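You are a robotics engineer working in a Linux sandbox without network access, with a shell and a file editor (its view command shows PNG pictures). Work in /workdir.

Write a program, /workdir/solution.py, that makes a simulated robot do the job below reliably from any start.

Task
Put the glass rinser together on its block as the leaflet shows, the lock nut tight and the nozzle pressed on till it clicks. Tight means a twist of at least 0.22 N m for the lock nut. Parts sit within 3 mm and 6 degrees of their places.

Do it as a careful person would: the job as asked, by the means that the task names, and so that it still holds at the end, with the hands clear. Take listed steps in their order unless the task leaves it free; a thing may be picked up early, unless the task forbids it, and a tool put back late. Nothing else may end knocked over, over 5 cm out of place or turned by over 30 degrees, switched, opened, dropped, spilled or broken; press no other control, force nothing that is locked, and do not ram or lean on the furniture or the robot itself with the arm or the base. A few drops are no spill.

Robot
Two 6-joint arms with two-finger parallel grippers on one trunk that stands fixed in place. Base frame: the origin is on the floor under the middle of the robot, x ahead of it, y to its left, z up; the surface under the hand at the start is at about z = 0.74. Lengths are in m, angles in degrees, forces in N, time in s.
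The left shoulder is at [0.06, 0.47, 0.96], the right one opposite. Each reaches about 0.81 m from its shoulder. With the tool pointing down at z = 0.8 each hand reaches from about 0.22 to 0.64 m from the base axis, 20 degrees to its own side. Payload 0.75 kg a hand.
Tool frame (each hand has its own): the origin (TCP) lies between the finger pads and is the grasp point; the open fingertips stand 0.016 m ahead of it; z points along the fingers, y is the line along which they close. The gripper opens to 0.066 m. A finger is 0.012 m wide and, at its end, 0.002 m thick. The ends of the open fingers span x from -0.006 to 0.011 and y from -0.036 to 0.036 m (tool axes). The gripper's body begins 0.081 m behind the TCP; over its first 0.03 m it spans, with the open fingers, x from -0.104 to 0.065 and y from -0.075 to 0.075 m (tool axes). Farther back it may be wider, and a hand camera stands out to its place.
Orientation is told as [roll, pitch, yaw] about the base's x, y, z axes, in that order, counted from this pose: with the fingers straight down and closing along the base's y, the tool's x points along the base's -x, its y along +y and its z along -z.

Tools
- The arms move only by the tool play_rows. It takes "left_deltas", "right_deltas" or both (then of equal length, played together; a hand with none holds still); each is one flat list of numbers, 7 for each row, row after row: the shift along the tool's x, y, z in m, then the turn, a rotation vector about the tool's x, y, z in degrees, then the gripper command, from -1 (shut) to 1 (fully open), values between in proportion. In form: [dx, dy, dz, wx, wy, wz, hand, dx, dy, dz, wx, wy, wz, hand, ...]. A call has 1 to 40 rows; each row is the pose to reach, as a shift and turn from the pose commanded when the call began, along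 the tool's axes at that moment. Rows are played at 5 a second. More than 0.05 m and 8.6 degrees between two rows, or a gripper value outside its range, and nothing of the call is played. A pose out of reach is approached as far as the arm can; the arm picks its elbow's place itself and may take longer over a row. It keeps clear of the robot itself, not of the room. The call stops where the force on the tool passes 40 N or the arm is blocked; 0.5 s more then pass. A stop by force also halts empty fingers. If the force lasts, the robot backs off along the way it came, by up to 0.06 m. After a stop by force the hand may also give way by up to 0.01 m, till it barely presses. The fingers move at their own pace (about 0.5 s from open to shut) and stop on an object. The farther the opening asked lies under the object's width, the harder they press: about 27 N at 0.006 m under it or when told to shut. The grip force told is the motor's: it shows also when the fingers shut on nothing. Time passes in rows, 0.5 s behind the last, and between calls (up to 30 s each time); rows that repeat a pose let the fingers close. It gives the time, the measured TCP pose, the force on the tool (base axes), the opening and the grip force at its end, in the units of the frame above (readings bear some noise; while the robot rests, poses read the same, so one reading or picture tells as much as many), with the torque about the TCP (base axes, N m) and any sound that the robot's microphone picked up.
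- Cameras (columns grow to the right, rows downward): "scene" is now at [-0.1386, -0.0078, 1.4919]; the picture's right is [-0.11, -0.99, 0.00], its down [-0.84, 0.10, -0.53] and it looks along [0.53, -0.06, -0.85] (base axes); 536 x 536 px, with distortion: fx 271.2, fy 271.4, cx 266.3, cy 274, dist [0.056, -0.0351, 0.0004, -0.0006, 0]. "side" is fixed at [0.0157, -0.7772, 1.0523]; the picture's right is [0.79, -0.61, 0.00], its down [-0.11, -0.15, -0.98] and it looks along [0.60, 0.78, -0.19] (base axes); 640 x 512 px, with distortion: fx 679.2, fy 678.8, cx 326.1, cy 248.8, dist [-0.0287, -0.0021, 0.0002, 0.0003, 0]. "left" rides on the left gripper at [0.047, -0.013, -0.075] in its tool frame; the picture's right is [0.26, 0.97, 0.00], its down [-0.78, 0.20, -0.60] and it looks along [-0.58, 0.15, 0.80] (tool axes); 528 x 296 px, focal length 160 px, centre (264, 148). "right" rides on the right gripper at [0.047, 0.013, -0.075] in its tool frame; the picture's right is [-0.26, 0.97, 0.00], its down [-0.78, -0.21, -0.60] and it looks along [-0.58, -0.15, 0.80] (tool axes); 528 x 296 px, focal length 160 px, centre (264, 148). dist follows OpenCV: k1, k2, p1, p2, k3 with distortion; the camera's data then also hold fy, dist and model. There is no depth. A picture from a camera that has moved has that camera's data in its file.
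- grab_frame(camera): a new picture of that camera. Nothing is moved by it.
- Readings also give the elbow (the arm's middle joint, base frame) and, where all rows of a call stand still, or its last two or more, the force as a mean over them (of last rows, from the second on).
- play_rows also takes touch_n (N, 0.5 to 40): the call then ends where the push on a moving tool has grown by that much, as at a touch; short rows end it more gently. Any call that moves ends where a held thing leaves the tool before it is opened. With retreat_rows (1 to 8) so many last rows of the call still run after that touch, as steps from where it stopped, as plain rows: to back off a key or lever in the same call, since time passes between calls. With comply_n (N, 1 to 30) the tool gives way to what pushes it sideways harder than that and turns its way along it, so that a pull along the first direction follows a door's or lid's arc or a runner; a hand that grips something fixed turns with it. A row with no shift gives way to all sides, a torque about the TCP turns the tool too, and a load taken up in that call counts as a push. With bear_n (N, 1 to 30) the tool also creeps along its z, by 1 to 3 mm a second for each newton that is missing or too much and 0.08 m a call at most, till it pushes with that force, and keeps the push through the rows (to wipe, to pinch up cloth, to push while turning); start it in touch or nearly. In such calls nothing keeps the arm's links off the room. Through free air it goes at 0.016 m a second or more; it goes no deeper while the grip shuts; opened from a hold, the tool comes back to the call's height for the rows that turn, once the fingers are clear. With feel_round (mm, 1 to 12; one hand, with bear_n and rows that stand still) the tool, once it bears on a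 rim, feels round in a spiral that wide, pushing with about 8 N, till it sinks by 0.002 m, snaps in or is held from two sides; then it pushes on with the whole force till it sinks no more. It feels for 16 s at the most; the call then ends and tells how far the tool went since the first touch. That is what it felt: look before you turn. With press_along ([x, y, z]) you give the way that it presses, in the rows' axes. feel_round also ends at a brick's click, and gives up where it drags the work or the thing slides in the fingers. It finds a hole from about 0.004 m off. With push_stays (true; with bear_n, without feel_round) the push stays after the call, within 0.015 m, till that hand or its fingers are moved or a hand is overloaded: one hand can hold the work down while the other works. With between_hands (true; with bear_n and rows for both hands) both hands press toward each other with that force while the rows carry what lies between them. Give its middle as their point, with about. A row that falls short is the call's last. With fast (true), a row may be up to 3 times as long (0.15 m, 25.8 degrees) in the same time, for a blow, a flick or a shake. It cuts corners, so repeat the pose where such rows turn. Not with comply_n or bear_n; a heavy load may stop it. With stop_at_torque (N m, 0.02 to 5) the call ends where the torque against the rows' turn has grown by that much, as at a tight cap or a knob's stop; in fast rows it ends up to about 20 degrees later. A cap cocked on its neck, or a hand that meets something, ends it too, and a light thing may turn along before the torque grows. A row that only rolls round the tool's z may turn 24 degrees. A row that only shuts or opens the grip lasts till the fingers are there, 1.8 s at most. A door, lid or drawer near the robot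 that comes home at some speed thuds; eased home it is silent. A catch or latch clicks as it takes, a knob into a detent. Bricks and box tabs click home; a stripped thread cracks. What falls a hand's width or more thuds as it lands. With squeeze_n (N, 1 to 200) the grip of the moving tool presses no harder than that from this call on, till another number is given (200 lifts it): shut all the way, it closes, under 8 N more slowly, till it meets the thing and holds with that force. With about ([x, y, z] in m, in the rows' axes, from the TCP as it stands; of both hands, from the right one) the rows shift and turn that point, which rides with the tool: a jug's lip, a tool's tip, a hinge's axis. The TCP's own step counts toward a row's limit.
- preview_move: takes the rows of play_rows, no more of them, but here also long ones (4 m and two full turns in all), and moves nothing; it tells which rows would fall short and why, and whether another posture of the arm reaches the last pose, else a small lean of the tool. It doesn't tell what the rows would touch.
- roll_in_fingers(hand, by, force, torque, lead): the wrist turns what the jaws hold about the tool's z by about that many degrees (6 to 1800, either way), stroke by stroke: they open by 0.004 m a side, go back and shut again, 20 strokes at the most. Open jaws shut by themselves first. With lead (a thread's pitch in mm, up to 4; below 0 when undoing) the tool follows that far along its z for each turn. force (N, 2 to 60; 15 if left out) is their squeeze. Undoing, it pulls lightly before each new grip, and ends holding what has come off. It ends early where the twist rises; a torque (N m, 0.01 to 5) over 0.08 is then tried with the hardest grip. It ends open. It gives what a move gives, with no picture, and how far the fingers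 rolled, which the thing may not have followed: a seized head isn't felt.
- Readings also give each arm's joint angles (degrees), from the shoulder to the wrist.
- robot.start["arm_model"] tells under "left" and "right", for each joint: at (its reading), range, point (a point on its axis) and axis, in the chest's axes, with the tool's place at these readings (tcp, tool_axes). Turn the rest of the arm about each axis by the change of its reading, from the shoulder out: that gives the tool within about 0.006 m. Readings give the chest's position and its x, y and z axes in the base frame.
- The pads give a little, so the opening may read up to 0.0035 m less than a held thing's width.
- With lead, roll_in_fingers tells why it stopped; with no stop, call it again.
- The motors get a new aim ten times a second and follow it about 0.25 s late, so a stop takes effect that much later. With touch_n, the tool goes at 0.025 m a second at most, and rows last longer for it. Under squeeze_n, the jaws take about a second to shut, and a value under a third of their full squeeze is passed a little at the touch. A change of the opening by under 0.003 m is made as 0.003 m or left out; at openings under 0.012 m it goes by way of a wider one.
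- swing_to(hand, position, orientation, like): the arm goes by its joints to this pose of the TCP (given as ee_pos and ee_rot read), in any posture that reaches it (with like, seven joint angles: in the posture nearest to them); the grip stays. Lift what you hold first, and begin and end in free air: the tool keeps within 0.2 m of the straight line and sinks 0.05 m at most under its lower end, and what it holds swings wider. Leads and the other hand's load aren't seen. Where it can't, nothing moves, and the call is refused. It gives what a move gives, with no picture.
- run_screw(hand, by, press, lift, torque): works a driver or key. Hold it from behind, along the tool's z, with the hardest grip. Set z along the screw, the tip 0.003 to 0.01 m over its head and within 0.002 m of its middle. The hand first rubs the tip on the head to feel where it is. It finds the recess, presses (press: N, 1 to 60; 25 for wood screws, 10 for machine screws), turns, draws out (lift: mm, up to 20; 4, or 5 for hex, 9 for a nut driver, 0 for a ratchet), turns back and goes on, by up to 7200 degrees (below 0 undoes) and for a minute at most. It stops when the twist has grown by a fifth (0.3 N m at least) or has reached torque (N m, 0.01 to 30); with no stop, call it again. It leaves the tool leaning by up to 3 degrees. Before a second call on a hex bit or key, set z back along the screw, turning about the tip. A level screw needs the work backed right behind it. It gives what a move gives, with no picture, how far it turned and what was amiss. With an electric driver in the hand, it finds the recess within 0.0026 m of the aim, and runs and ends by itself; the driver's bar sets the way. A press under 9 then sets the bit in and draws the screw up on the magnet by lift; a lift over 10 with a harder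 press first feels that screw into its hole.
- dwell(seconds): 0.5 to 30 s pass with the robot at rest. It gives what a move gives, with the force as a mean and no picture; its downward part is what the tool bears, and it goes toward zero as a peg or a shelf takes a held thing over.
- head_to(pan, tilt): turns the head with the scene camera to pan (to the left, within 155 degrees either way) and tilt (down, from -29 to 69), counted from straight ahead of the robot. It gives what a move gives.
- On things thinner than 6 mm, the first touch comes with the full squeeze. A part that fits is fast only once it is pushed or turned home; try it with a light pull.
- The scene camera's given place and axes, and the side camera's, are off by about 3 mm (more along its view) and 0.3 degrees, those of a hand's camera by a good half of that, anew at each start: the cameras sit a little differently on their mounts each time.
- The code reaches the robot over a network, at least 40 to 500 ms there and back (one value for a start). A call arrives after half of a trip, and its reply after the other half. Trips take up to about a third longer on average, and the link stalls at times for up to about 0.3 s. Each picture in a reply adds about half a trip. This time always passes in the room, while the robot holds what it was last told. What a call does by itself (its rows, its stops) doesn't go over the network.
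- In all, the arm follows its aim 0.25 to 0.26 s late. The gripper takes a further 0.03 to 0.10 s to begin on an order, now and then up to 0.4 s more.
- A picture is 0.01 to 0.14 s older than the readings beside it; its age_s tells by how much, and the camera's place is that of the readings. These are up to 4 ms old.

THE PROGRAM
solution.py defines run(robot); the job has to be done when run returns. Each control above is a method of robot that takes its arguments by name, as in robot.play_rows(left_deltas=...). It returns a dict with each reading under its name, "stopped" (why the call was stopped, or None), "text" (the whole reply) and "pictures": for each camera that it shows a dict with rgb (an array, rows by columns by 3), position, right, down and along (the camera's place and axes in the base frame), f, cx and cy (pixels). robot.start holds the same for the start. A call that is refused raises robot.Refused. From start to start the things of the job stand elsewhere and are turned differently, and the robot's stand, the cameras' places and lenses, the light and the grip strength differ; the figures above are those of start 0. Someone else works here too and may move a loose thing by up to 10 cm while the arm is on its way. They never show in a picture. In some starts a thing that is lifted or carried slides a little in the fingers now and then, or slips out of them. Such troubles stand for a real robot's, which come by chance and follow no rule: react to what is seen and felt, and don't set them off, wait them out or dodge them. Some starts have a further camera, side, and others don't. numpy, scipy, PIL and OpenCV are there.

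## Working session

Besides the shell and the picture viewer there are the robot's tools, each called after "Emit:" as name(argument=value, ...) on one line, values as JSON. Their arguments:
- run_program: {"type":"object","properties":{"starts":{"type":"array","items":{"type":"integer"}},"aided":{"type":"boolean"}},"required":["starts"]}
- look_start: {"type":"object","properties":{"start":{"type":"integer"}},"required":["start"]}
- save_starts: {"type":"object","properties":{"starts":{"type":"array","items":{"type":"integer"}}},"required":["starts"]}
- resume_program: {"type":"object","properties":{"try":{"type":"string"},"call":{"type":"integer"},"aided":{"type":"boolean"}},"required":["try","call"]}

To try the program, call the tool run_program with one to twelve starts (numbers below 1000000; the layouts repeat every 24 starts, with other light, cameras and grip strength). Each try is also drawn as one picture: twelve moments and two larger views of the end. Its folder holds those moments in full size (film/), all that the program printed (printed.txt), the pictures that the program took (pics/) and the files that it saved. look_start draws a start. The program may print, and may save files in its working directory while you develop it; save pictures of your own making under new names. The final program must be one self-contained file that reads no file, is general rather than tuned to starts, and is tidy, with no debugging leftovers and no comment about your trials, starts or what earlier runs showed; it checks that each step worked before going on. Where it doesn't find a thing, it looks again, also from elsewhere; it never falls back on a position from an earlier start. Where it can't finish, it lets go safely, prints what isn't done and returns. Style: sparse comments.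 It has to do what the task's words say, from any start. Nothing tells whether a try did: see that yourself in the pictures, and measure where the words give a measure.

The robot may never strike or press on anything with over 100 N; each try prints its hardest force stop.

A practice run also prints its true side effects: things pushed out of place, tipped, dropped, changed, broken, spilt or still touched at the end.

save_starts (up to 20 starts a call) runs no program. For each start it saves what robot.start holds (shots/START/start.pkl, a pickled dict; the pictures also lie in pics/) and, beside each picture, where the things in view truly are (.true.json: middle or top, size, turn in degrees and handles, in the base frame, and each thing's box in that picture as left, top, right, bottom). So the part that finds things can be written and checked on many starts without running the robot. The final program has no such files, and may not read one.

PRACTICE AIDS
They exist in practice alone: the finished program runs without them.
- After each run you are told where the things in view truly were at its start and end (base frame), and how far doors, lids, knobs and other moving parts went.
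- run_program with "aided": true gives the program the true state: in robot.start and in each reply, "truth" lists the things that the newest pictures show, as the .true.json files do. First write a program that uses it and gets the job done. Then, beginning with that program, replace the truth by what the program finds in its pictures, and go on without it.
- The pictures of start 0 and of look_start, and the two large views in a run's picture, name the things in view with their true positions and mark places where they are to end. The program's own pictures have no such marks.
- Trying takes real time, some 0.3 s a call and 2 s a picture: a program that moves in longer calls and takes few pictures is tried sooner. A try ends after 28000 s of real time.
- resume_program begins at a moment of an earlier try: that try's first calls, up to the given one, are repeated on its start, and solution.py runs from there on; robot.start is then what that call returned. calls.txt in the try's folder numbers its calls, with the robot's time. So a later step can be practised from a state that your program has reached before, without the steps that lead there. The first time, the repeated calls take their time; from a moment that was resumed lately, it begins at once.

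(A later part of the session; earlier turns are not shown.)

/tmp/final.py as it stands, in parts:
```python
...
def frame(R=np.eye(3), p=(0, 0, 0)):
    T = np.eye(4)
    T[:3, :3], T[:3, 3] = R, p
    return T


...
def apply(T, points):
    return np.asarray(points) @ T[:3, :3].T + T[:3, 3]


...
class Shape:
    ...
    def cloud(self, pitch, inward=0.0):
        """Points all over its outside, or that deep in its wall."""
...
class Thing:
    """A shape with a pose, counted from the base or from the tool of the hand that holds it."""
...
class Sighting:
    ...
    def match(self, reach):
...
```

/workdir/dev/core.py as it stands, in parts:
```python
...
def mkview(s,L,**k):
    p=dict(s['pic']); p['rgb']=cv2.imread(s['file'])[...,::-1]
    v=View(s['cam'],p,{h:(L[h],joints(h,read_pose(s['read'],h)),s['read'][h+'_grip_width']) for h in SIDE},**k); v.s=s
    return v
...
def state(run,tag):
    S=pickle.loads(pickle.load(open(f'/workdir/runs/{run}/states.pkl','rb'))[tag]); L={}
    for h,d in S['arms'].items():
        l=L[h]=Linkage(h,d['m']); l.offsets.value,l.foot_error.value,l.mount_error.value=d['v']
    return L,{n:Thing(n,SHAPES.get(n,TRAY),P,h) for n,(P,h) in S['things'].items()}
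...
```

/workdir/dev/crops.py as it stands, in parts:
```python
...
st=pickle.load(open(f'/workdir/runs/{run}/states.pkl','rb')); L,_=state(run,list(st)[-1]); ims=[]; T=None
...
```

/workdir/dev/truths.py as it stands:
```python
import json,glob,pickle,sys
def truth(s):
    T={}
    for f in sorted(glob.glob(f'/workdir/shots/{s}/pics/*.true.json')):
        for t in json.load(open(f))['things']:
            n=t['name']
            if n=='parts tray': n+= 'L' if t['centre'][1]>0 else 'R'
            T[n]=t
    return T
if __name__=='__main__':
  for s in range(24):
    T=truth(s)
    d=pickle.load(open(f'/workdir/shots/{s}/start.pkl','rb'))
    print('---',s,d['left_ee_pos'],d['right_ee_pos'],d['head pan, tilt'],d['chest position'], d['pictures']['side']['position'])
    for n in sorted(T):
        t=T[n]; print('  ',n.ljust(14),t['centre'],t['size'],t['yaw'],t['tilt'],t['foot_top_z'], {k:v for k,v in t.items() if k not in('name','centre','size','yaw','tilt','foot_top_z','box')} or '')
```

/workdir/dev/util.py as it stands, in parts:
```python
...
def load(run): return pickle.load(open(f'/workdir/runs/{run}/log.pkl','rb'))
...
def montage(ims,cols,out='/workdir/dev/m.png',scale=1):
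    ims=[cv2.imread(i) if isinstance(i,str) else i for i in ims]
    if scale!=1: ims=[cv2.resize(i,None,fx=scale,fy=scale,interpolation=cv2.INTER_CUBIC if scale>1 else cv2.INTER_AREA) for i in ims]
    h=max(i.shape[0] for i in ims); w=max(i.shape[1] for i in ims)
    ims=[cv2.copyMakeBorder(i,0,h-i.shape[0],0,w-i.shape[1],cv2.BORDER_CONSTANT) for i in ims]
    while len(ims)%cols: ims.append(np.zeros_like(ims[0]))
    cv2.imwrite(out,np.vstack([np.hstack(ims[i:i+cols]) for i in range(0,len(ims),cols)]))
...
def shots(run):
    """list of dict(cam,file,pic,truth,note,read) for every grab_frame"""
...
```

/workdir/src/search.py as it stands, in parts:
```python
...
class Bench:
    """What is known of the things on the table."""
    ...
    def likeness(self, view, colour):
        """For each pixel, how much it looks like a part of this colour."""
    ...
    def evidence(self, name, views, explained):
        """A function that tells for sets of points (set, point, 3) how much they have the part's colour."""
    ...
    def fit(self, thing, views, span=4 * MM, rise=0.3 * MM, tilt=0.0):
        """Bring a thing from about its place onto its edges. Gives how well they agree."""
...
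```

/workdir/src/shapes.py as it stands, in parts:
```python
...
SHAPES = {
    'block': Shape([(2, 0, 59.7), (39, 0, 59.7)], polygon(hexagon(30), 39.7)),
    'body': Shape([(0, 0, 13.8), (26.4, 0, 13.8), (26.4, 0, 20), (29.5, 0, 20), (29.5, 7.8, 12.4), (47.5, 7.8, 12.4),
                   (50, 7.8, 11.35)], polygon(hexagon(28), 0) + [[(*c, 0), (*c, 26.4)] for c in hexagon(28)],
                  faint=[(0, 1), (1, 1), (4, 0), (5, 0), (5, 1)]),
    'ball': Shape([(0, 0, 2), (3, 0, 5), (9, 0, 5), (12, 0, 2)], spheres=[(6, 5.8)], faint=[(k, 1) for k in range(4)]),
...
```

```bash
cd /workdir/dev; grep -n -m14 'found' ../runs/060_start159/dev.txt | cut -c1-150; awk '/STATE plunger/{p=1} p{print}' ../runs/060_start159/dev.txt | grep -v settle | cut -c1-170 | head -100
```

```text
3:  found dish at [ 583 -326  754] err [ 5.1 -1.1  0.4] tilt 0/0 77,54
4:  found star at [ 471 -223  760] err [8.9 5.2 0.1] tilt 0/0 72,25 52,20 26,11
5:  found body at [458 323 765] err [ 5.8 -0.7 -0.4] tilt 0/0 yawerr -22 72,66 40,46L 29,42L
6:  found nut at [550 311 746] err [ 5.9 -0.9 -0.9] tilt 0/0 86,59 25,26 24,27
7:  found washer at [538  79 754] err [ 4.9 -0.9  0.5] tilt 0/0 84,62 86,46 27,13
8:  found ball at [605 219 750] err [ 4.4 -1.2 -0.2] tilt 0/0 88,59 44,37
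9:  found seal at [538 157 755] err [ 4.8 -0.6 -0.8] tilt 0/0 75,82 75,77 18,18
10:  found boot at [624  90 752] err [ 5.3 -1.2  0.3] tilt 0/0 66,59 65,57 39,42L
11:  NOT found plunger <plunger [640, 323, 767] [740, 794] t0 y-133.0> 34,51L 34,48L 30,51L
12:  found nozzle at [ 451 -333  756] err [ 5.7 -1.4 -0.4] tilt 0/0 82,34 35,25L 31,25L
13:  found spring at [520 262 753] err [ 6.3 -0.5 -0.1] tilt 0/0 55,80 43,49 37,52L
15:  found block at [487 -57 760] err [ 5.6 -0.9 -0.1] tilt 0/0 yawerr 1 71,71
19:  found block at [338   2 760] err [ 5.8 -0.5 -0. ] tilt 0/0 yawerr -1 74,72
23:  found body at [458 323 765] err [ 5.8 -1.2  0.6] tilt 0/0 yawerr -1 70,60 32,39L 30,41L
STATE plunger 152 t 407.5
  search [540. 100. 740.]
  NOT found plunger <plunger [640, 323, 767] [740, 794] t0 y-133.0> 23,32L 19,29 14,36L
  search [420. 100. 740.]
  NOT found plunger <plunger [640, 323, 767] [740, 794] t0 y-133.0> 45,25L 31,27 24,30L
  search [540. 300. 740.]
  NOT found plunger <plunger [640, 323, 767] [740, 794] t0 y-133.0> 29,35L 29,28L 28,23
  search [420. 300. 740.]
  NOT found plunger <plunger [640, 323, 767] [740, 794] t0 y-133.0> 32,56 27,34L 24,31L
  search [300. 100. 740.]
  NOT found plunger <plunger [640, 323, 767] [740, 794] t0 y-133.0> 41,41L 36,44L 35,43L
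  search [300. 300. 740.]
  found plunger at [640 323 767] err [-232.1  -77.5  -20.1] tilt 90/0 51,25L 47,30L 45,26L
  NOT found plunger <plunger [640, 323, 767] [740, 794] t0 y-133.0> 31,38L 30,36L 28,35L
  search [420. 300. 740.]
  NOT found plunger <plunger [640, 323, 767] [740, 794] t0 y-133.0> 27,32L 28,28L 26,26L
  search [300. 300. 740.]
  found plunger at [640 323 767] err [-232.2  -68.3  -20.1] tilt 90/0 50,30L 46,28L 42,31L
  NOT found plunger <plunger [640, 323, 767] [740, 794] t0 y-133.0> 33,38L 29,36L 29,37L
  search [420. 300. 740.]
  NOT found plunger <plunger [640, 323, 767] [740, 794] t0 y-133.0> 22,49 24,30L 24,28L
  search [300. 300. 740.]
  NOT found plunger <plunger [640, 323, 767] [740, 794] t0 y-133.0> 47,27L 47,27L 39,24L
  search [420. 100. 740.]
  NOT found plunger <plunger [640, 323, 767] [740, 794] t0 y-133.0> 39,21L 30,28L 31,25L
  search [300. 100. 740.]
  NOT found plunger <plunger [640, 323, 767] [740, 794] t0 y-133.0> 40,40L 36,47L 35,40L
  search [540. 300. 740.]
  NOT found plunger <plunger [640, 323, 767] [740, 794] t0 y-133.0> 36,28L 25,33L 26,20L
  search [540. 100. 740.]
  NOT found plunger <plunger [640, 323, 767] [740, 794] t0 y-133.0> 13,36L 11,35L 10,34
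  search [420. 500. 740.]
  NOT found plunger <plunger [640, 323, 767] [740, 794] t0 y-133.0> 24,34 22,37L 20,36L
  search [300. 500. 740.]
  NOT found plunger <plunger [640, 323, 767] [740, 794] t0 y-133.0> 36,25L 36,26L 36,24L
  search [540. 500. 740.]
  NOT found plunger <plunger [640, 323, 767] [740, 794] t0 y-133.0> 42,33L 24,29L 17,31L
  search [ 420. -100.  740.]
  NOT found plunger <plunger [640, 323, 767] [740, 794] t0 y-133.0> 45,30L 44,29L 37,26L
  search [ 300. -100.  740.]
  NOT found plunger <plunger [640, 323, 767] [740, 794] t0 y-133.0> 42,58L 35,57 35,54L
  search [ 540. -100.  740.]
  NOT found plunger <plunger [640, 323, 767] [740, 794] t0 y-133.0> 39,25L 32,19L 35,14L
  search [ 420. -300.  740.]
  found plunger at [640 323 767] err [-235.3 -563.4  -20.1] tilt 90/0 54,24L 52,25L 53,23
  NOT found plunger <plunger [640, 323, 767] [740, 794] t0 y-133.0> 34,34L 32,35L 32,35L
  search [ 420. -300.  740.]
  found plunger at [640 323 767] err [-235.6 -564.7  -20.1] tilt 90/0 51,25L 51,25L 51,24L
  NOT found plunger <plunger [640, 323, 767] [740, 794] t0 y-133.0> 35,35L 34,34L 34,34L
  search [ 420. -300.  740.]
  found plunger at [640 323 767] err [-232.  -529.7  -20.1] tilt 90/0 53,23L 49,24L 45,28
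  NOT found plunger <plunger [640, 323, 767] [740, 794] t0 y-133.0> 34,32L 31,35L 32,33L
  search [ 420. -300.  740.]
  found plunger at [640 323 767] err [-190.9 -655.1    4. ] tilt 0/0 53,28 54,26L 52,25L
MISHAP the plunger was not found
  widest 0.686 [-0.3  0.4 -0. ]
  stack block 0.6802 at [338   1 760] err [ 4.8 -0.2 -0. ] tilt 0/0 yawerr -4
  stack body 0.8365 at [338   1 791] err [ 5.  -0.4 -0. ] tilt 0/0 yawerr -5
  NOT found plunger <plunger [640, 323, 767] [740, 794] t0 y-133.0> 29,17 33,8L 18,11L
  found plunger at [640 323 767] err [-243.9 -650.2  -20. ] tilt 90/0 42,32L 39,36L 40,33L
  hold cost 83.09 clear, slant, lean, q5, opening, pad -1.655 35 55 -30.93 21 [-1.2  0.  45. ]
  over plunger 0.2996 at [640 323 767] err [-245.3 -649.2  -20. ] tilt 90/0
MISHAP the plunger has been moved
  widest 0.6765 [-0.3  0.2 -0. ]
  stack block 0.6824 at [338   1 760] err [ 4.5  0.  -0. ] tilt 0/0 yawerr -4
  stack body 0.8448 at [338   1 791] err [ 4.8 -0.1 -0. ] tilt 0/0 yawerr -5
  found plunger at [640 323 767] err [-243.4 -622.5  -20.1] tilt 90/0 42,34L 41,31L 40,32L
  hold cost 98.06 clear, slant, lean, q5, opening, pad -2.39 35 55 -28.47 21 [-0.8 -0.  45. ]
  over plunger 0.3525 at [640 323 767] err [-242.7 -624.4  -20.1] tilt 90/0
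  at plunger at [640 323 767] err [-241.7 -625.   -20.1] tilt 90/0
  grip 4.7 16.9
MISHAP the plunger is not in the fingers
  widest 0.7602 [ 0.6 -0.1 -0. ]
  stack block 0.7193 at [338   1 760] err [ 5.  -0.1 -0. ] tilt 0/0 yawerr -4
  stack body 0.8506 at [338   1 791] err [ 5.  -0.3 -0. ] tilt 0/0 yawerr -5
  NOT found plunger <plunger [640, 323, 767] [740, 794] t0 y-133.0> 39,33L 35,33L 36,31L
  NOT found plunger <plunger [640, 323, 767] [740, 794] t0 y-133.0> 41,34L 39,36L 40,33L
  search [ 420. -300.  740.]
  found plunger at [640 323 767] err [-229.6 -518.7  -20.1] tilt 90/0 52,23L 48,25L 48,24
  NOT found plunger <plunger [640, 323, 767] [740, 794] t0 y-133.0> 40,36L 41,33L 39,33L
  search [ 420. -100.  740.]
  found plunger at [640 323 767] err [-229.4 -516.5  -20.1] tilt 90/0 51,21L 45,22L 36,23
  NOT found plunger <plunger [640, 323, 767] [740, 794] t0 y-133.0> 41,34L 37,36L 37,33L
  found plunger at [640 323 767] err [-241.9 -612.9  -20. ] tilt 90/0 42,33L 37,34L 37,34L
  hold cost 93.23 clear, slant, lean, q5, opening, pad -1.72 36.22 55 59.47 21 [-2.3  0.  45. ]
  over plunger 0.2914 at [640 323 767] err [-240.7 -612.7  -20. ] tilt 90/0
MISHAP the plunger has been moved
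  widest 0.6706 [-0.3  0.2 -0. ]
  stack block 0.6706 at [338   1 760] err [ 4.6  0.  -0. ] tilt 0/0 yawerr -4
  stack body 0.8076 at [338   1 791] err [ 4.9 -0.3 -0. ] tilt 0/0 yawerr -5
  NOT found plunger <plunger [640, 323, 767] [740, 794] t0 y-133.0> 40,33L 37,34L 36,35L
  NOT found plunger <plunger [640, 323, 767] [740, 794] t0 y-133.0> 41,33L 40,33L 36,36L
  NOT found plunger <plunger [640, 323, 767] [740, 794] t0 y-133.0> 40,37L 38,39L 39,35L
  search [ 420. -300.  740.]
  NOT found plunger <plunger [640, 323, 767] [740, 794] t0 y-133.0> 48,25L 44,27 45,23L
  search [ 420. -100.  740.]
  NOT found plunger <plunger [640, 323, 767] [740, 794] t0 y-133.0> 47,25L 45,24L 43,25L
  search [ 300. -300.  740.]
  found plunger at [640 323 767] err [-234.  -535.2  -20.1] tilt 90/0 50,32L 48,33L 49,31L
  found plunger at [640 323 767] err [-230.  -519.2  -20.1] tilt 90/0 43,34L 40,36L 37,35L
```

```bash
cd /workdir; cat src/search.py
```

```text
# ---------------------------------------------------------------- finding things
# Red and blue against green, as logarithms, and how far each may be off.
HUES = {'teal': (-0.2, -0.02, 0.1, 0.08), 'wood': (0.15, -0.27, 0.07, 0.11), 'brass': (0.15, -0.68, 0.16, 0.36),
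        'orange': (0.39, -0.35, 0.14, 0.14), 'red': (0.62, -0.11, 0.28, 0.11), 'blue': (-0.25, 0.18, 0.14, 0.11),
        'black': (0, 0, 0.1, 0.1), 'white': (0, -0.03, 0.08, 0.1), 'steel': (-0.02, -0.01, 0.11, 0.1)}
# In the order of search: what is found first is left out of account afterwards.
COLOURS = {'block': 'wood', 'dish': 'white', 'star': 'blue', 'body': 'brass', 'nut': 'brass', 'washer': 'orange',
           'ball': 'red', 'seal': 'black', 'boot': 'black', 'plunger': 'white', 'nozzle': 'steel', 'spring': 'steel'}
LYING = {'body': 80, 'spring': 90, 'plunger': 90, 'boot': 90, 'nozzle': 90}
HEXAGONS = ('block', 'body')
PERCH = {'seal': 9 * MM, 'washer': 9 * MM, 'star': 12 * MM, 'ball': 8 * MM}
CELL, CELLS = 3 * MM, (167, 441)
BENCH = grid(*[(n // 2 * CELL, CELL) for n in CELLS], 0) + [0.5, 0, TABLE]


def upright(T):
    return T[2, 2] > 0.8


def heading(T):
    return np.arctan2(T[1, 0], T[0, 0])


def near(p, radius, points=BENCH):
    return np.linalg.norm(points[..., :2] - p[:2], axis=-1) < radius


def least_edges(name):
    """The share of its edges that a part shows as long as it is in its place."""
    return {'steel': 0.25, 'wood': 0.25, 'white': 0.33}.get(COLOURS[name], 0.4)


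def agreement(thing, views, others):
    sightings = [Sighting(view, thing, others) for view in views]
    return sum(s.agreement() * s.share for s in sightings) / (sum(s.share for s in sightings) + 0.1)


class Bench:
    """What is known of the things on the table."""

    def __init__(self):
        self.things, self.whites, self.stack = {}, {}, ['block']

    def __getitem__(self, name):
        return self.things[name]

    def __iter__(self):
        return iter(list(self.things.values()))

    @property
    def trays(self):
        return [thing for thing in self if thing.shape is TRAY]

    def floor(self, points, without):
        """The height of what a loose part would stand on at these places."""
        z = np.full(len(points), TABLE)
        for tray in self.trays:
            z[(abs(apply(inverse(tray.pose), points)) < [0.1326, 0.1226, 1]).all(1)] += 4 * MM
        for name, top in (('block', 40 * MM), ('dish', 4 * MM)):
            if name in self.things and without not in (name, 'block') and not self[name].hand:
                foot = self[name].pose[:3, 3]
                z[np.linalg.norm((points - foot)[:, :2], axis=1) < 0.06] = foot[2] + top
        return z

    def ceiling(self, start, end):
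        """A height that clears all that stands near this way."""
        way = np.linspace(start[:2], end[:2], 12)
        return max([apply(thing.pose, thing.shape.skin)[:, 2].max() for thing in self if thing.name in SHAPES and
                    not thing.hand and np.linalg.norm(way - thing.middle[:2], axis=1).min() < 0.15] + [TABLE + 0.06])

    def obstacles(self, without):
        points = [apply(thing.pose, thing.shape.skin) for thing in self if thing is not without and not thing.hand]
        points += [apply(tray.pose, TRAY.skin * [0.977, 0.975, 1]) for tray in self.trays]
        return np.vstack(points + [apply(self['left tray'].pose, FITTINGS), apply(self['leaflet'].pose, CARD_FACE)])

    def hue(self, view, colour):
        if view.name not in self.whites:
            uv = view.project(BENCH[BENCH[:, 0] < 0.39][::7])
            white = np.median(sample(view.rgb, uv[sample(view.clear, uv, cv2.INTER_NEAREST) > 0]), 0)
            self.whites[view.name] = white / white.mean()
        r, g, b = np.log(view.rgb / self.whites[view.name] + 12).transpose(2, 0, 1)
        red, blue, red_spread, blue_spread = HUES[colour]
        return np.maximum(1 - 0.5 * ((r - g - red) / red_spread) ** 2 - 0.5 * ((b - g - blue) / blue_spread) ** 2, 0)

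    def likeness(self, view, colour):
        """For each pixel, how much it looks like a part of this colour."""
        like = self.hue(view, colour)
        if colour in ('black', 'white', 'steel'):
            light = np.log(view.rgb.mean(2) + 12)
            light = (light - np.median(light[view.clear > 0])) * view.clear
            if colour == 'black':
                return like * np.clip(-5 * light - 1.3, 0, 1)
            if colour == 'steel':
                return like * np.clip(np.sqrt(abs(cv2.cornerMinEigenVal(light, 7))) * 12 - 0.2, 0, 1)
            light -= cv2.medianBlur(np.clip(light * 100 + 128, 0, 255).astype(np.uint8), 51) / np.float32(100) - 1.28
            contrast = np.clip(10 * np.maximum(light, -0.3 * light) - 0.3, 0, 1)
            on_tray = np.zeros_like(view.clear)
            for tray in self.trays:
                view.hull(on_tray, apply(tray.pose, TRAY.skin * 0.97), 1)
            like *= np.maximum(contrast, on_tray)
        return like

    def tint(self, thing, views):
        """How much the top face of a part has the part's colour."""
        colour, (z, inner, outer) = COLOURS[thing.name], thing.shape.levels[1 if thing.name == 'dish' else -1]
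        points, values = apply(thing.pose, ring(0, (0.4 * inner + 0.6 * outer) / MM, 0).skin + UP * z), []
        for view in views:
            uv, like = view.project(points), (self.hue if colour == 'white' else self.likeness)(view, colour)
            values += list(sample(like.astype(np.float32), uv)[sample(view.clear, uv, cv2.INTER_NEAREST) > 0])
        return sum(values) / max(len(values), 1)

    def evidence(self, name, views, explained):
        """A function that tells for sets of points (set, point, 3) how much they have the part's colour."""
        colour, maps = COLOURS[name], []
        for view in views:
            free = np.ones_like(view.clear)
            for thing in explained:
                pale = colour in ('white', 'steel') and thing.name != 'block'
                if thing.shape is not TRAY and (pale or COLOURS.get(thing.name, colour) == colour):
                    beside = np.ones_like(free)
                    view.hull(beside, apply(thing.placed(view), thing.shape.skin), 0)
                    if thing.name == 'dish' and 'dish' in self.stack:
                        view.hull(beside, apply(thing.pose, DISH_FLOOR), 1)
                    free &= beside
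            free = cv2.erode(free, np.ones((5, 5), np.uint8)) * view.clear
            maps.append(np.dstack([self.likeness(view, colour) * free, free]).astype(np.float32))

        def weigh(points):
            total = np.zeros((len(points), 2))
            for view, both in zip(views, maps):
                far = np.linalg.norm(points[:, 0] - view.camera[:3, 3], axis=1)
                near = far < (0.45 if view.name in SIDE else 1.5)
                total[near] += sample(both, view.project(points[near])).mean(1)
            return total[:, 0] / (total[:, 1] + 0.5)
        return weigh

    def guesses(self, name, weigh, where):
        """The likeliest poses by colour, for each way that the part can rest."""
        shape = SHAPES[name]
        inside = shape.cloud(max(shape.radius, shape.height / 2) / 2.5, 3 * MM)
        rests = [np.eye(4)] + ([frame(p=UP * PERCH[name])] if name in PERCH else [])
        if name in LYING:
            lying = frame(rot_y(LYING[name] * DEG)) @ frame(p=-UP * shape.height / 2)
            rests.append(shifted(lying, -UP * apply(lying, shape.skin)[:, 2].min()))
        floor = np.c_[BENCH[:, :2], self.floor(BENCH, name)]
        for rest in rests:
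            rough, tilt = np.zeros(CELLS), not upright(rest)
            rough.flat[where] = weigh(floor[where, None] + apply(rest, UP * shape.height / 2))
            rough = cv2.blur(rough, [2 * int(shape.radius / CELL) + 1] * 2)
            places = floor[where][np.argsort(-rough.flat[where])[:600]]
            yaws = range(0, 360, 15) if tilt else range(0, 72, 6) if name == 'star' else [0]
            rests = [frame(rot_z(yaw * DEG)) @ rest for yaw in yaws]
            merit = np.array([weigh(places[:, None] + apply(T, inside)) for T in rests])
            for _ in range(3):
                k, i = np.unravel_index(merit.argmax(), merit.shape)
                if merit[k, i] > 0.12:
                    yield shifted(rests[k], places[i])
                    if tilt:
                        yield shifted(rests[k - 12], places[i])
                merit[:, np.linalg.norm((places - places[i])[:, :2], axis=1) < max(shape.radius, 0.012)] = 0

    def fit(self, thing, views, span=4 * MM, rise=0.3 * MM, tilt=0.0):
        """Bring a thing from about its place onto its edges. Gives how well they agree."""
        spread = [3 * MM, 3 * MM, rise, tilt, tilt, 5 * DEG * (thing.name in ('star', 'leaflet') or not upright(thing.pose))]
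        thing.put(thing.pose, spread, frame(p=thing.middle))
        moves = grid(*[(span, min(span / 7, 1.8 * MM))] * 2, 0, 0, 0, 0 if upright(thing.pose) else (12 * DEG, 4 * DEG))
        thing.motion.value = moves[sweep(thing, views, moves, self).argmax()]
        thing.put(thing.pose, spread, frame(p=thing.middle))
        adjust([(view, thing) for view in views], [thing.motion], (2, 1.5, 1.2), self)
        return agreement(thing, views, self)

    def fit_propped(self, thing, views, edges):
        """A flat part may lie with one side up on something. Tilt it if that makes clearly more of its edges agree."""
        level, fits = thing.pose, [(edges + 0.12, edges, thing.pose)]
        for k in range(6):
            tilt = np.arctan(7 * MM / thing.shape.radius)
            thing.put(shifted(level, UP * 7 * MM) @ frame(rot(rot_z(k * np.pi / 3)[:, 0] * tilt)))
            for span in (7 * MM, 2 * MM):
                edges = self.fit(thing, views, span, 3 * MM, tilt / 2)
            fits.append((edges, edges, thing.pose))
        _, edges, pose = max(fits, key=lambda fit: fit[0])
        thing.put(pose)
        return edges

    def turn(self, thing, views, period=60):
        """Find which way a thing is turned, by its straight edges alone."""
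        levels = thing.shape.levels / MM
        corners = Shape(levels, thing.shape.lines / MM, faint=list(product(range(len(levels)), (0, 1))))
        tries = [Thing(thing.name, corners, thing.pose @ frame(rot_z(a * DEG))) for a in range(-period // 2, period // 2)]
        others = [other for other in self if other is not thing]
        merit = np.array([sweep(t, views, np.zeros((1, 6)), others)[0] for t in tries])
        thing.put(tries[np.argmax(sum(np.roll(merit, k) for k in range(-2, 3)))].pose)

    def find(self, name, views, where, least):
        """Look for a part in these cells of the bench; keep it if that share of its edges shows."""
        self.things.pop(name, None)
        later = list(COLOURS)[list(COLOURS).index(name):]
        weigh = self.evidence(name, views, [t for t in self if t.name not in later or t.name in self.stack])
        inside, best = SHAPES[name].cloud(4 * MM, 3 * MM), (0.04, None)
        self.tried = []  # dev
        behind, beside, _ = apply(inverse(self['leaflet'].pose), BENCH).T
        where = where & ((behind < -0.02) | (abs(beside) > 0.23))
        for pose in self.guesses(name, weigh, where) if where.any() else ():
            thing = Thing(name, SHAPES[name], pose)
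            edges = self.fit(thing, views, max(4 * MM, thing.shape.radius / 5))
            if name in HEXAGONS:
                self.turn(thing, views)
                edges = self.fit(thing, views)
            colour = weigh(apply(thing.pose, inside)[None])[0]
            if thing.shape.radius > thing.shape.height and colour > 0.35 and edges < 0.55 and best[0] < 0.15:
                edges = self.fit_propped(thing, views, edges)
            merit = edges ** 2 * colour * (1 if upright(pose) else 0.85)
            self.tried.append((edges, merit / max(edges, 1e-6) ** 2, thing))  # dev
            if edges > least and merit > best[0]:
                best = merit, thing
        if best[1]:
            self.things[name] = best[1]
        return best[1]

    def lay_out(self, view):
        """Trays, leaflet and block, from the head's picture."""
        self.things = {}
        cells = BENCH.reshape(*CELLS, 3) + UP * 6 * MM
        teal = (cv2.blur(sample(self.hue(view, 'teal'), view.project(cells)), (3, 3)) > 0.4).astype(np.uint8)
        _, labels, stats, _ = cv2.connectedComponentsWithStats(cv2.morphologyEx(teal, cv2.MORPH_OPEN, np.ones((3, 3))))
        for label in 1 + np.flatnonzero(stats[1:, cv2.CC_STAT_AREA] > 2500):
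            centre, _, angle = cv2.minAreaRect(cells[labels == label][:, :2].astype(np.float32))
            name = 'left tray' if centre[1] > 0 else 'right tray'
            self.things[name] = Thing(name, TRAY, frame(rot_z(wrap(angle, 90) * DEG), [*centre, TABLE]))
        leaflet = Thing('leaflet', LEAFLET, frame(p=[0.72, 0, TABLE]))
        moves = grid((0.06, 5 * MM), (0.3, 5 * MM), 0, 0, 0, (10 * DEG, 2 * DEG))
        leaflet.motion.value = moves[sweep(leaflet, [view], moves).argmax()]
        self.fit(leaflet, [view])
        self.things['leaflet'] = leaflet
        self.find('block', [view], BENCH[:, 0] < 0.72, 0.3)
        return len(self.things) == 4

    def calibrate(self, views):
        """Fit the arms' linkages to their pictures of the trays and the block. Gives how well each arm's agree."""
        marks, mine = self.trays + [self['block']], {hand: [v for v in views if v.name == hand] for hand in SIDE}
        unknowns = []
        for mark in marks:
            mark.put(mark.pose, [8 * MM, 8 * MM, 0, 0, 0, DEG * (mark.shape is TRAY)])
        for hand in SIDE:
            linkage = mine[hand][0].arms[hand][0]
            adjust([(v, fingers_of(v)) for v in mine[hand]], [linkage.mount_error], (14, 10, 7, 5, 3, 2, 1.2))
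            for view in mine[hand]:
                view.clear = view.uncovered()
            unknowns += [linkage.offsets, linkage.foot_error]
        pairs = list(product(views, marks))
        adjust(pairs, unknowns + [mark.motion for mark in marks], (24, 24, 16, 16, 12, 8, 6, 4, 3, 2), marks)
        self.turn(self['block'], views)
        self['block'].put(self['block'].pose, [8 * MM, 8 * MM, 0, 0, 0, 5 * DEG])
        adjust(pairs, unknowns + [mark.motion for mark in marks], (2, 1.5, 1.2), marks)
        return [np.mean([agreement(mark, mine[hand], marks) for mark in marks]) for hand in SIDE]
```

```bash
cd /workdir/dev; cat > fstat.py <<'E'
import glob,re,sys,collections,numpy as np
R=collections.defaultdict(list)
for f in sorted(glob.glob('/workdir/runs/0%s_start*/dev.txt'%sys.argv[1])+glob.glob('/workdir/runs/06*_start*/dev.txt')):
    L=open(f).read().split('\n'); st=''
    for i,l in enumerate(L):
        if l.startswith('STATE'): st=l.split()[1]
        kind='survey' if st.startswith('find') else 'search' if L[i-1].startswith('  search') else 'moved' if L[i-1].startswith('  moved') else 'inspect'
        m=re.match(r'  found (\w+) at \[(.*?)\] err \[(.*?)\].*? (\d+),(\d+)',l)
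        if m:
            e=np.array(m.group(3).split(),float); R[m.group(1),kind,np.linalg.norm(e[:2])<18].append((int(m.group(4)),int(m.group(5)),f[14:26]))
        elif l.startswith('  NOT found') and kind=='survey': R[l.split()[2],kind,None].append((0,0,f[14:26]))
for k in sorted(R,key=str):
    v=sorted(R[k],key=lambda x:x[0]**2*x[1])
    if k[2]: print(k,len(v),'lowest',' '.join('%d,%d'%x[:2] for x in v[:6]),'median %d,%d'%v[len(v)//2][:2])
    else: print('      ',k,len(v),'highest',' '.join('%d,%d(%s)'%(x[0],x[1],x[2].replace('_start',':')) for x in v[-4:]))
E
python3 fstat.py '[45]?' 2>&1 | cut -c1-200; cat pics.py crops.py; ls
```

```text
('ball', 'inspect', np.True_) 84 lowest 45,65 48,62 52,59 52,60 53,59 61,48 median 96,62
('ball', 'search', np.True_) 2 lowest 69,36 84,57 median 84,57
       ('ball', 'survey', None) 1 highest 0,0(050:107)
('ball', 'survey', np.True_) 82 lowest 64,40 61,48 71,38 59,62 62,70 64,67 median 97,66
('block', 'inspect', np.True_) 191 lowest 77,33 53,75 53,75 53,75 54,73 55,74 median 76,73
('block', 'search', np.True_) 5 lowest 89,50 81,67 82,66 83,65 91,60 median 82,66
('body', 'inspect', np.True_) 92 lowest 52,52 66,46 69,49 71,49 71,49 66,57 median 74,57
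('body', 'survey', np.True_) 88 lowest 81,30 80,31 59,57 80,36 83,34 61,64 median 80,49
('boot', 'inspect', np.True_) 76 lowest 46,75 74,67 70,76 75,76 75,78 80,69 median 92,75
('boot', 'survey', np.True_) 88 lowest 40,76 65,56 67,57 66,59 78,58 72,70 median 82,83
('dish', 'inspect', np.True_) 85 lowest 43,54 47,52 47,52 47,53 53,53 56,53 median 76,51
('dish', 'search', np.True_) 1 lowest 50,48 median 50,48
('dish', 'survey', np.True_) 88 lowest 56,48 56,52 59,49 60,48 58,53 62,47 median 72,54
       ('nozzle', 'inspect', np.False_) 5 highest 54,18(051:120) 48,29(051:120) 54,48(051:120) 73,31(051:120)
('nozzle', 'inspect', np.True_) 57 lowest 43,34 43,39 51,30 51,32 43,46 47,39 median 65,34
       ('nozzle', 'moved', np.False_) 2 highest 58,25(040:89/) 74,32(040:90/)
('nozzle', 'search', np.True_) 10 lowest 45,34 56,24 55,32 52,45 73,23 73,33 median 73,33
       ('nozzle', 'survey', np.False_) 10 highest 57,54(040:92/) 57,54(040:94/) 67,53(040:87/) 70,59(040:85/)
('nozzle', 'survey', np.True_) 78 lowest 53,48 62,36 65,38 60,45 59,50 63,44 median 74,42
('nut', 'inspect', np.True_) 80 lowest 43,73 61,64 68,60 69,64 80,54 90,44 median 93,58
('nut', 'search', np.True_) 2 lowest 53,15 53,15 median 53,15
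       ('nut', 'survey', None) 2 highest 0,0(050:103) 0,0(060:151)
('nut', 'survey', np.True_) 86 lowest 64,71 92,43 73,69 88,51 91,50 92,49 median 90,63
       ('plunger', 'inspect', np.False_) 5 highest 42,32(060:159) 42,33(060:159) 42,34(060:159) 43,34(060:159)
('plunger', 'inspect', np.True_) 80 lowest 57,39 47,59 64,35 65,34 60,40 59,43 median 71,59
       ('plunger', 'search', np.False_) 9 highest 54,24(060:159) 50,30(060:159) 53,28(060:159) 50,32(060:159)
       ('plunger', 'survey', None) 1 highest 0,0(060:159)
       ('plunger', 'survey', np.False_) 1 highest 39,47(060:161)
('plunger', 'survey', np.True_) 86 lowest 48,49 51,50 47,72 60,47 66,42 59,53 median 63,80
('seal', 'inspect', np.True_) 80 lowest 69,76 83,57 73,77 72,81 86,57 74,78 median 85,82
('seal', 'search', np.True_) 1 lowest 54,37 median 54,37
('seal', 'survey', np.True_) 88 lowest 69,75 69,79 70,77 70,79 70,80 71,78 median 84,77
       ('spring', 'inspect', np.False_) 1 highest 50,18(051:120)
('spring', 'inspect', np.True_) 85 lowest 42,60 42,64 54,42 47,61 47,62 50,64 median 67,70
('spring', 'search', np.True_) 1 lowest 50,57 median 50,57
('spring', 'survey', np.True_) 88 lowest 44,53 44,74 50,61 56,50 56,54 51,66 median 65,71
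('star', 'inspect', np.True_) 55 lowest 51,29 64,30 71,25 68,28 64,32 70,28 median 83,29
('star', 'survey', np.True_) 88 lowest 56,23 66,21 69,25 66,28 74,23 74,23 median 76,29
('washer', 'inspect', np.True_) 75 lowest 75,41 79,37 79,43 81,46 76,53 80,50 median 75,73
('washer', 'search', np.True_) 1 lowest 85,17 median 85,17
       ('washer', 'survey', None) 1 highest 0,0(050:110)
('washer', 'survey', np.True_) 87 lowest 79,30 88,29 79,48 85,49 79,59 82,56 median 84,72
# pics.py run first last [cols] [max] [scale]
from util import *
run,a,b=sys.argv[1],int(sys.argv[2]),int(sys.argv[3]); cols=int(sys.argv[4]) if len(sys.argv)>4 else 2; mx=int(sys.argv[5]) if len(sys.argv)>5 else 4; sc=float(sys.argv[6]) if len(sys.argv)>6 else 1
ims=[label(cv2.resize(cv2.imread(s['file']),None,fx=sc,fy=sc,interpolation=cv2.INTER_AREA),str(s['call'])) for s in shots(run) if a<=s['call']<=b]
if len(ims)>mx: ims=[ims[int(i)] for i in np.linspace(0,len(ims)-1,mx)]
montage(ims,cols)
# crops.py run part first_call last_call [radius_px] [max] : crops round the true place of a part
from core import *
run,part,a,b=sys.argv[1],sys.argv[2],int(sys.argv[3]),int(sys.argv[4]); r=int(sys.argv[5]) if len(sys.argv)>5 else 40; mx=int(sys.argv[6]) if len(sys.argv)>6 else 12
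st=pickle.load(open(f'/workdir/runs/{run}/states.pkl','rb')); L,_=state(run,list(st)[-1]); ims=[]; T=None
for s in shots(run):
    for k,v in s['truth'].items():
        if NAMES.get(k)==part: T=v
    if a<=s['call']<=b and T:
        v=mkview(s,L); c=v.project(np.array(T['centre']))
        if -r<c[0]<v.rgb.shape[1]+r and -r<c[1]<v.rgb.shape[0]+r: ims.append(label(crop(cv2.imread(s['file']),c,r,200),str(s['call'])))
if len(ims)>mx: ims=[ims[int(i)] for i in np.linspace(0,len(ims)-1,mx)]
montage(ims,min(6,len(ims)))
a1.py
a2.py
a3.py
a4.py
a5.py
a6.py
a7.py
a8.py
b1.py
b10.py
b11.py
b12.py
b13.py
b14.py
b2.pkl
b2.py
b3.py
b4.pkl
b4.py
b5.py
b6.py
b7.py
b8.py
b9.py
blockyaw.py
boot.py
build.py
c1.py
c2.py
c3.py
c4.py
c5.py
c6.py
click.py
cock.py
core.py
crops.py
d1.py
d2.py
d3.py
d4.py
d5.py
d6.py
d7.py
d8.py
d9.py
dishd.py
dishf.py
dishv.py
downs.py
ed.py
final.py
fit0.py
flats.py
fstat.py
insp.py
l.png
leaf.py
m.png
m1.png
m2.png
mask_left.png
mask_right.png
mem.py
mk.py
mounts.pkl
moved.py
noz.py
noz2.py
noz3.py
nozf.py
nozh.py
nozv.py
o1.txt
o2.txt
offs.py
pics.py
prev.py
relyaw.pkl
relyaw.py
seatev.py
seqs.py
slides.py
sprv.py
sum.py
t1.py
t2.py
t3.py
t4.py
t5.py
t6.py
tp.pkl
trial.py
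truths.py
util.py
wide.py
yaws.py
zerr.py
```

```bash
cd /workdir/dev; cat core.py; python3 crops.py 060_start159 plunger 15 185 45 24
```

```text
from util import *
import truths
for _f in ('vis','shapes','search'): exec(compile(open(f'/workdir/src/{_f}.py').read(),f'/workdir/src/{_f}.py','exec'))
NAMES={'holding block':'block','valve body':'body','valve ball':'ball','valve spring':'spring','plunger':'plunger','rubber seal':'seal','drip dish':'dish','fibre washer':'washer','lock nut':'nut','rubber boot':'boot','press star':'star','spray nozzle':'nozzle','parts trayL':'trayL','parts trayR':'trayR'}
def linkages(start):
    out={}
    for h in SIDE:
        am=start['arm_model'][h]; T=frame(np.array(am['tool_axes']).T,np.array(am['tcp'])+[0,0,.96]); M=inverse(T)@camT(start['pictures'][h])
        M[:3,:3]=Rotation.from_matrix(M[:3,:3]).as_matrix(); out[h]=Linkage(h,M)
    return out
def mkview(s,L,**k):
    p=dict(s['pic']); p['rgb']=cv2.imread(s['file'])[...,::-1]
    v=View(s['cam'],p,{h:(L[h],joints(h,read_pose(s['read'],h)),s['read'][h+'_grip_width']) for h in SIDE},**k); v.s=s
    return v
def show(v,things,others=(),sc=2,box=None,mask=False,gamma=0.8):
    im=(255*(v.rgb[...,::-1]/255)**gamma).astype(np.uint8)
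    if mask: im[v.clear==0]//=2; im[v.clear==0,2]+=50
    x0,y0=0,0
    if box is not None:
        c,r=box; x0,y0=int(c[0]-r),int(c[1]-r); im=cv2.warpAffine(im,np.float32([[1,0,-x0],[0,1,-y0]]),(2*r,2*r))
    im=cv2.resize(im,None,fx=sc,fy=sc,interpolation=cv2.INTER_CUBIC)
    for t in things:
        s=Sighting(v,t,others)
        if len(s.uv)<1: continue
        s.match(1.5)
        for u,w,m in zip((s.uv-[x0,y0]+.5)*sc-.5,s.weight,s.miss):
            cv2.circle(im,tuple((u*8).round().astype(int)),7,(255,0,0) if w==0 else (0,255,0) if abs(m)<.4 else (0,0,255),-1,cv2.LINE_AA,3)
    return im
def tpose(t): return frame(rot_z(np.radians(t['yaw'])),[*t['centre'][:2],t['foot_top_z'][0]])
def state(run,tag):
    S=pickle.loads(pickle.load(open(f'/workdir/runs/{run}/states.pkl','rb'))[tag]); L={}
    for h,d in S['arms'].items():
        l=L[h]=Linkage(h,d['m']); l.offsets.value,l.foot_error.value,l.mount_error.value=d['v']
    return L,{n:Thing(n,SHAPES.get(n,TRAY),P,h) for n,(P,h) in S['things'].items()}
def truepose(n,t):
    if n[:4]=='tray': return frame(rot_z(np.radians(t['yaw']+90)),[*t['centre'][:2],.74])
    if t['tilt']>60 and n!='ball': return None
    return tpose(t)@frame(p=[-.0045*(n=='star'),0,0])
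def survey(run):
    S=shots(run); L=linkages(load(run)[0][2]); TT={}
    for s in S: TT.update({NAMES.get(k,'leaflet'):v for k,v in s['truth'].items()})
    return L,[mkview(s,L,**(dict(slack=(3*MM,.3*DEG)) if s['cam']=='scene' else {})) for s in S],TT
def truecal(L,V,TT):
    T={n:Thing(n,SHAPES.get(n,TRAY),truepose(n,t)) for n,t in TT.items() if n!='leaflet' and truepose(n,t) is not None}
    for t in T.values(): t.put(t.pose,[.5*MM,.5*MM,0,0,0,.5*DEG])
    for h,l in L.items():
        vs=[v for v in V if v.name==h]
        adjust([(v,fingers_of(v)) for v in vs],[l.mount_error],(14,10,7,5,3,2,1.2))
        for v in vs: v.clear=v.uncovered()
        adjust([(v,T[n]) for v in vs for n in ('trayL','trayR','block')],[l.offsets,l.foot_error],(24,24,16,16,12,8,6,4),T.values())
    big=[T[n] for n in ('trayL','trayR','block','seal','washer','nut','dish','body','boot')]
    adjust([(v,t) for v in V for t in big],[u for l in L.values() for u in (l.offsets,l.foot_error)]+[t.motion for t in big]+[v.slack for v in V if v.name=='scene'],(6,4,3,2,1.5,1.2),T.values())
    return T
np.set_printoptions(legacy='1.25')
def calibrated(run):
    L,V,TT=survey(run); C,P=pickle.load(open(f'/workdir/runs/{run}/cal2.pkl','rb')); B=Bench()
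    for h,l in L.items(): l.offsets.value,l.foot_error.value,l.mount_error.value=C[h]
    for v in V: v.clear=v.uncovered()
    for n,p in P.items(): B.things[n]=Thing(n,SHAPES.get(n,LEAFLET if n=='leaflet' else TRAY),p)
    return L,V,TT,B
```

View /workdir/dev/m.png

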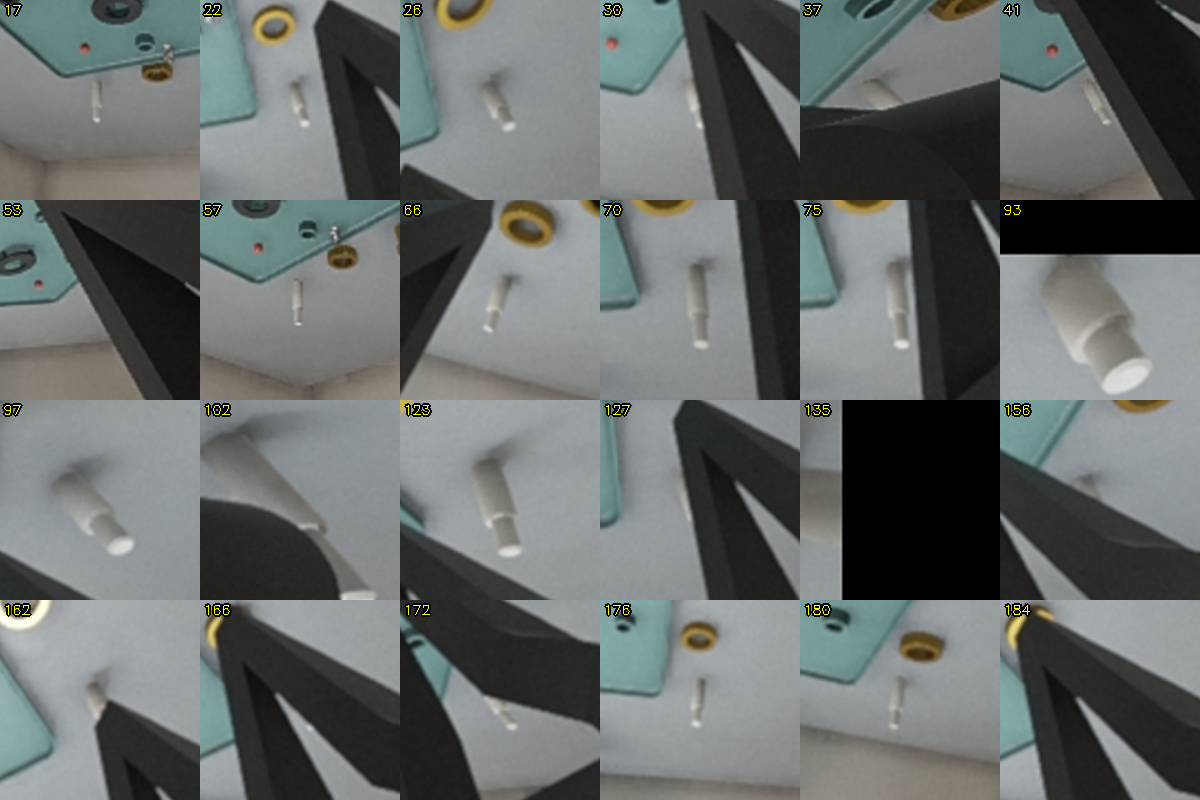

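```bash
cd /workdir/dev; cat > plg.py <<'E'
from core import *
def bench(run,tag):
    S=pickle.loads(pickle.load(open(f'/workdir/runs/{run}/states.pkl','rb'))[tag]); L,T=state(run,tag); B=Bench(); B.things=T; B.whites=S['whites']; B.stack=S['stack']; return L,B,S
if __name__=='__main__':
    run='060_start159'; L,B,S=bench(run,'plunger'); SH=shots(run); B.things.pop('plunger',0)
    V=[mkview(s,L) for s in SH if s['call'] in (22,26,70,97,123,162,176,180)]
    P=frame(p=[.6455,.322,.74]); ims=[]
    for v in V:
        t=Thing('plunger',SHAPES['plunger'],P); e=B.fit(t,[v]); w=B.evidence('plunger',[v],[])
        print(v.s['call'],round(e,2),w(apply(t.pose,t.shape.cloud(.004,.003))[None]))
        if v.s['call'] in (26,123,162):
            r,g,b=np.log(v.rgb/B.whites[v.name]+12).transpose(2,0,1)
            ims+=[cv2.imread(v.s['file']),cv2.cvtColor((B.likeness(v,'white')*255).astype(np.uint8),8),cv2.cvtColor(np.clip(128+(r-b)*1000,0,255).astype(np.uint8),8)]
    montage(ims,3)
E
python3 plg.py
```

```text
22 0.67 [0.255]
26 0.71 [0.2432]
70 0.61 [0.2196]
97 0.65 [0.2079]
123 0.55 [0.257]
162 0.5 [0.1235]
176 0.6 [0.]
180 0.59 [0.2302]
```

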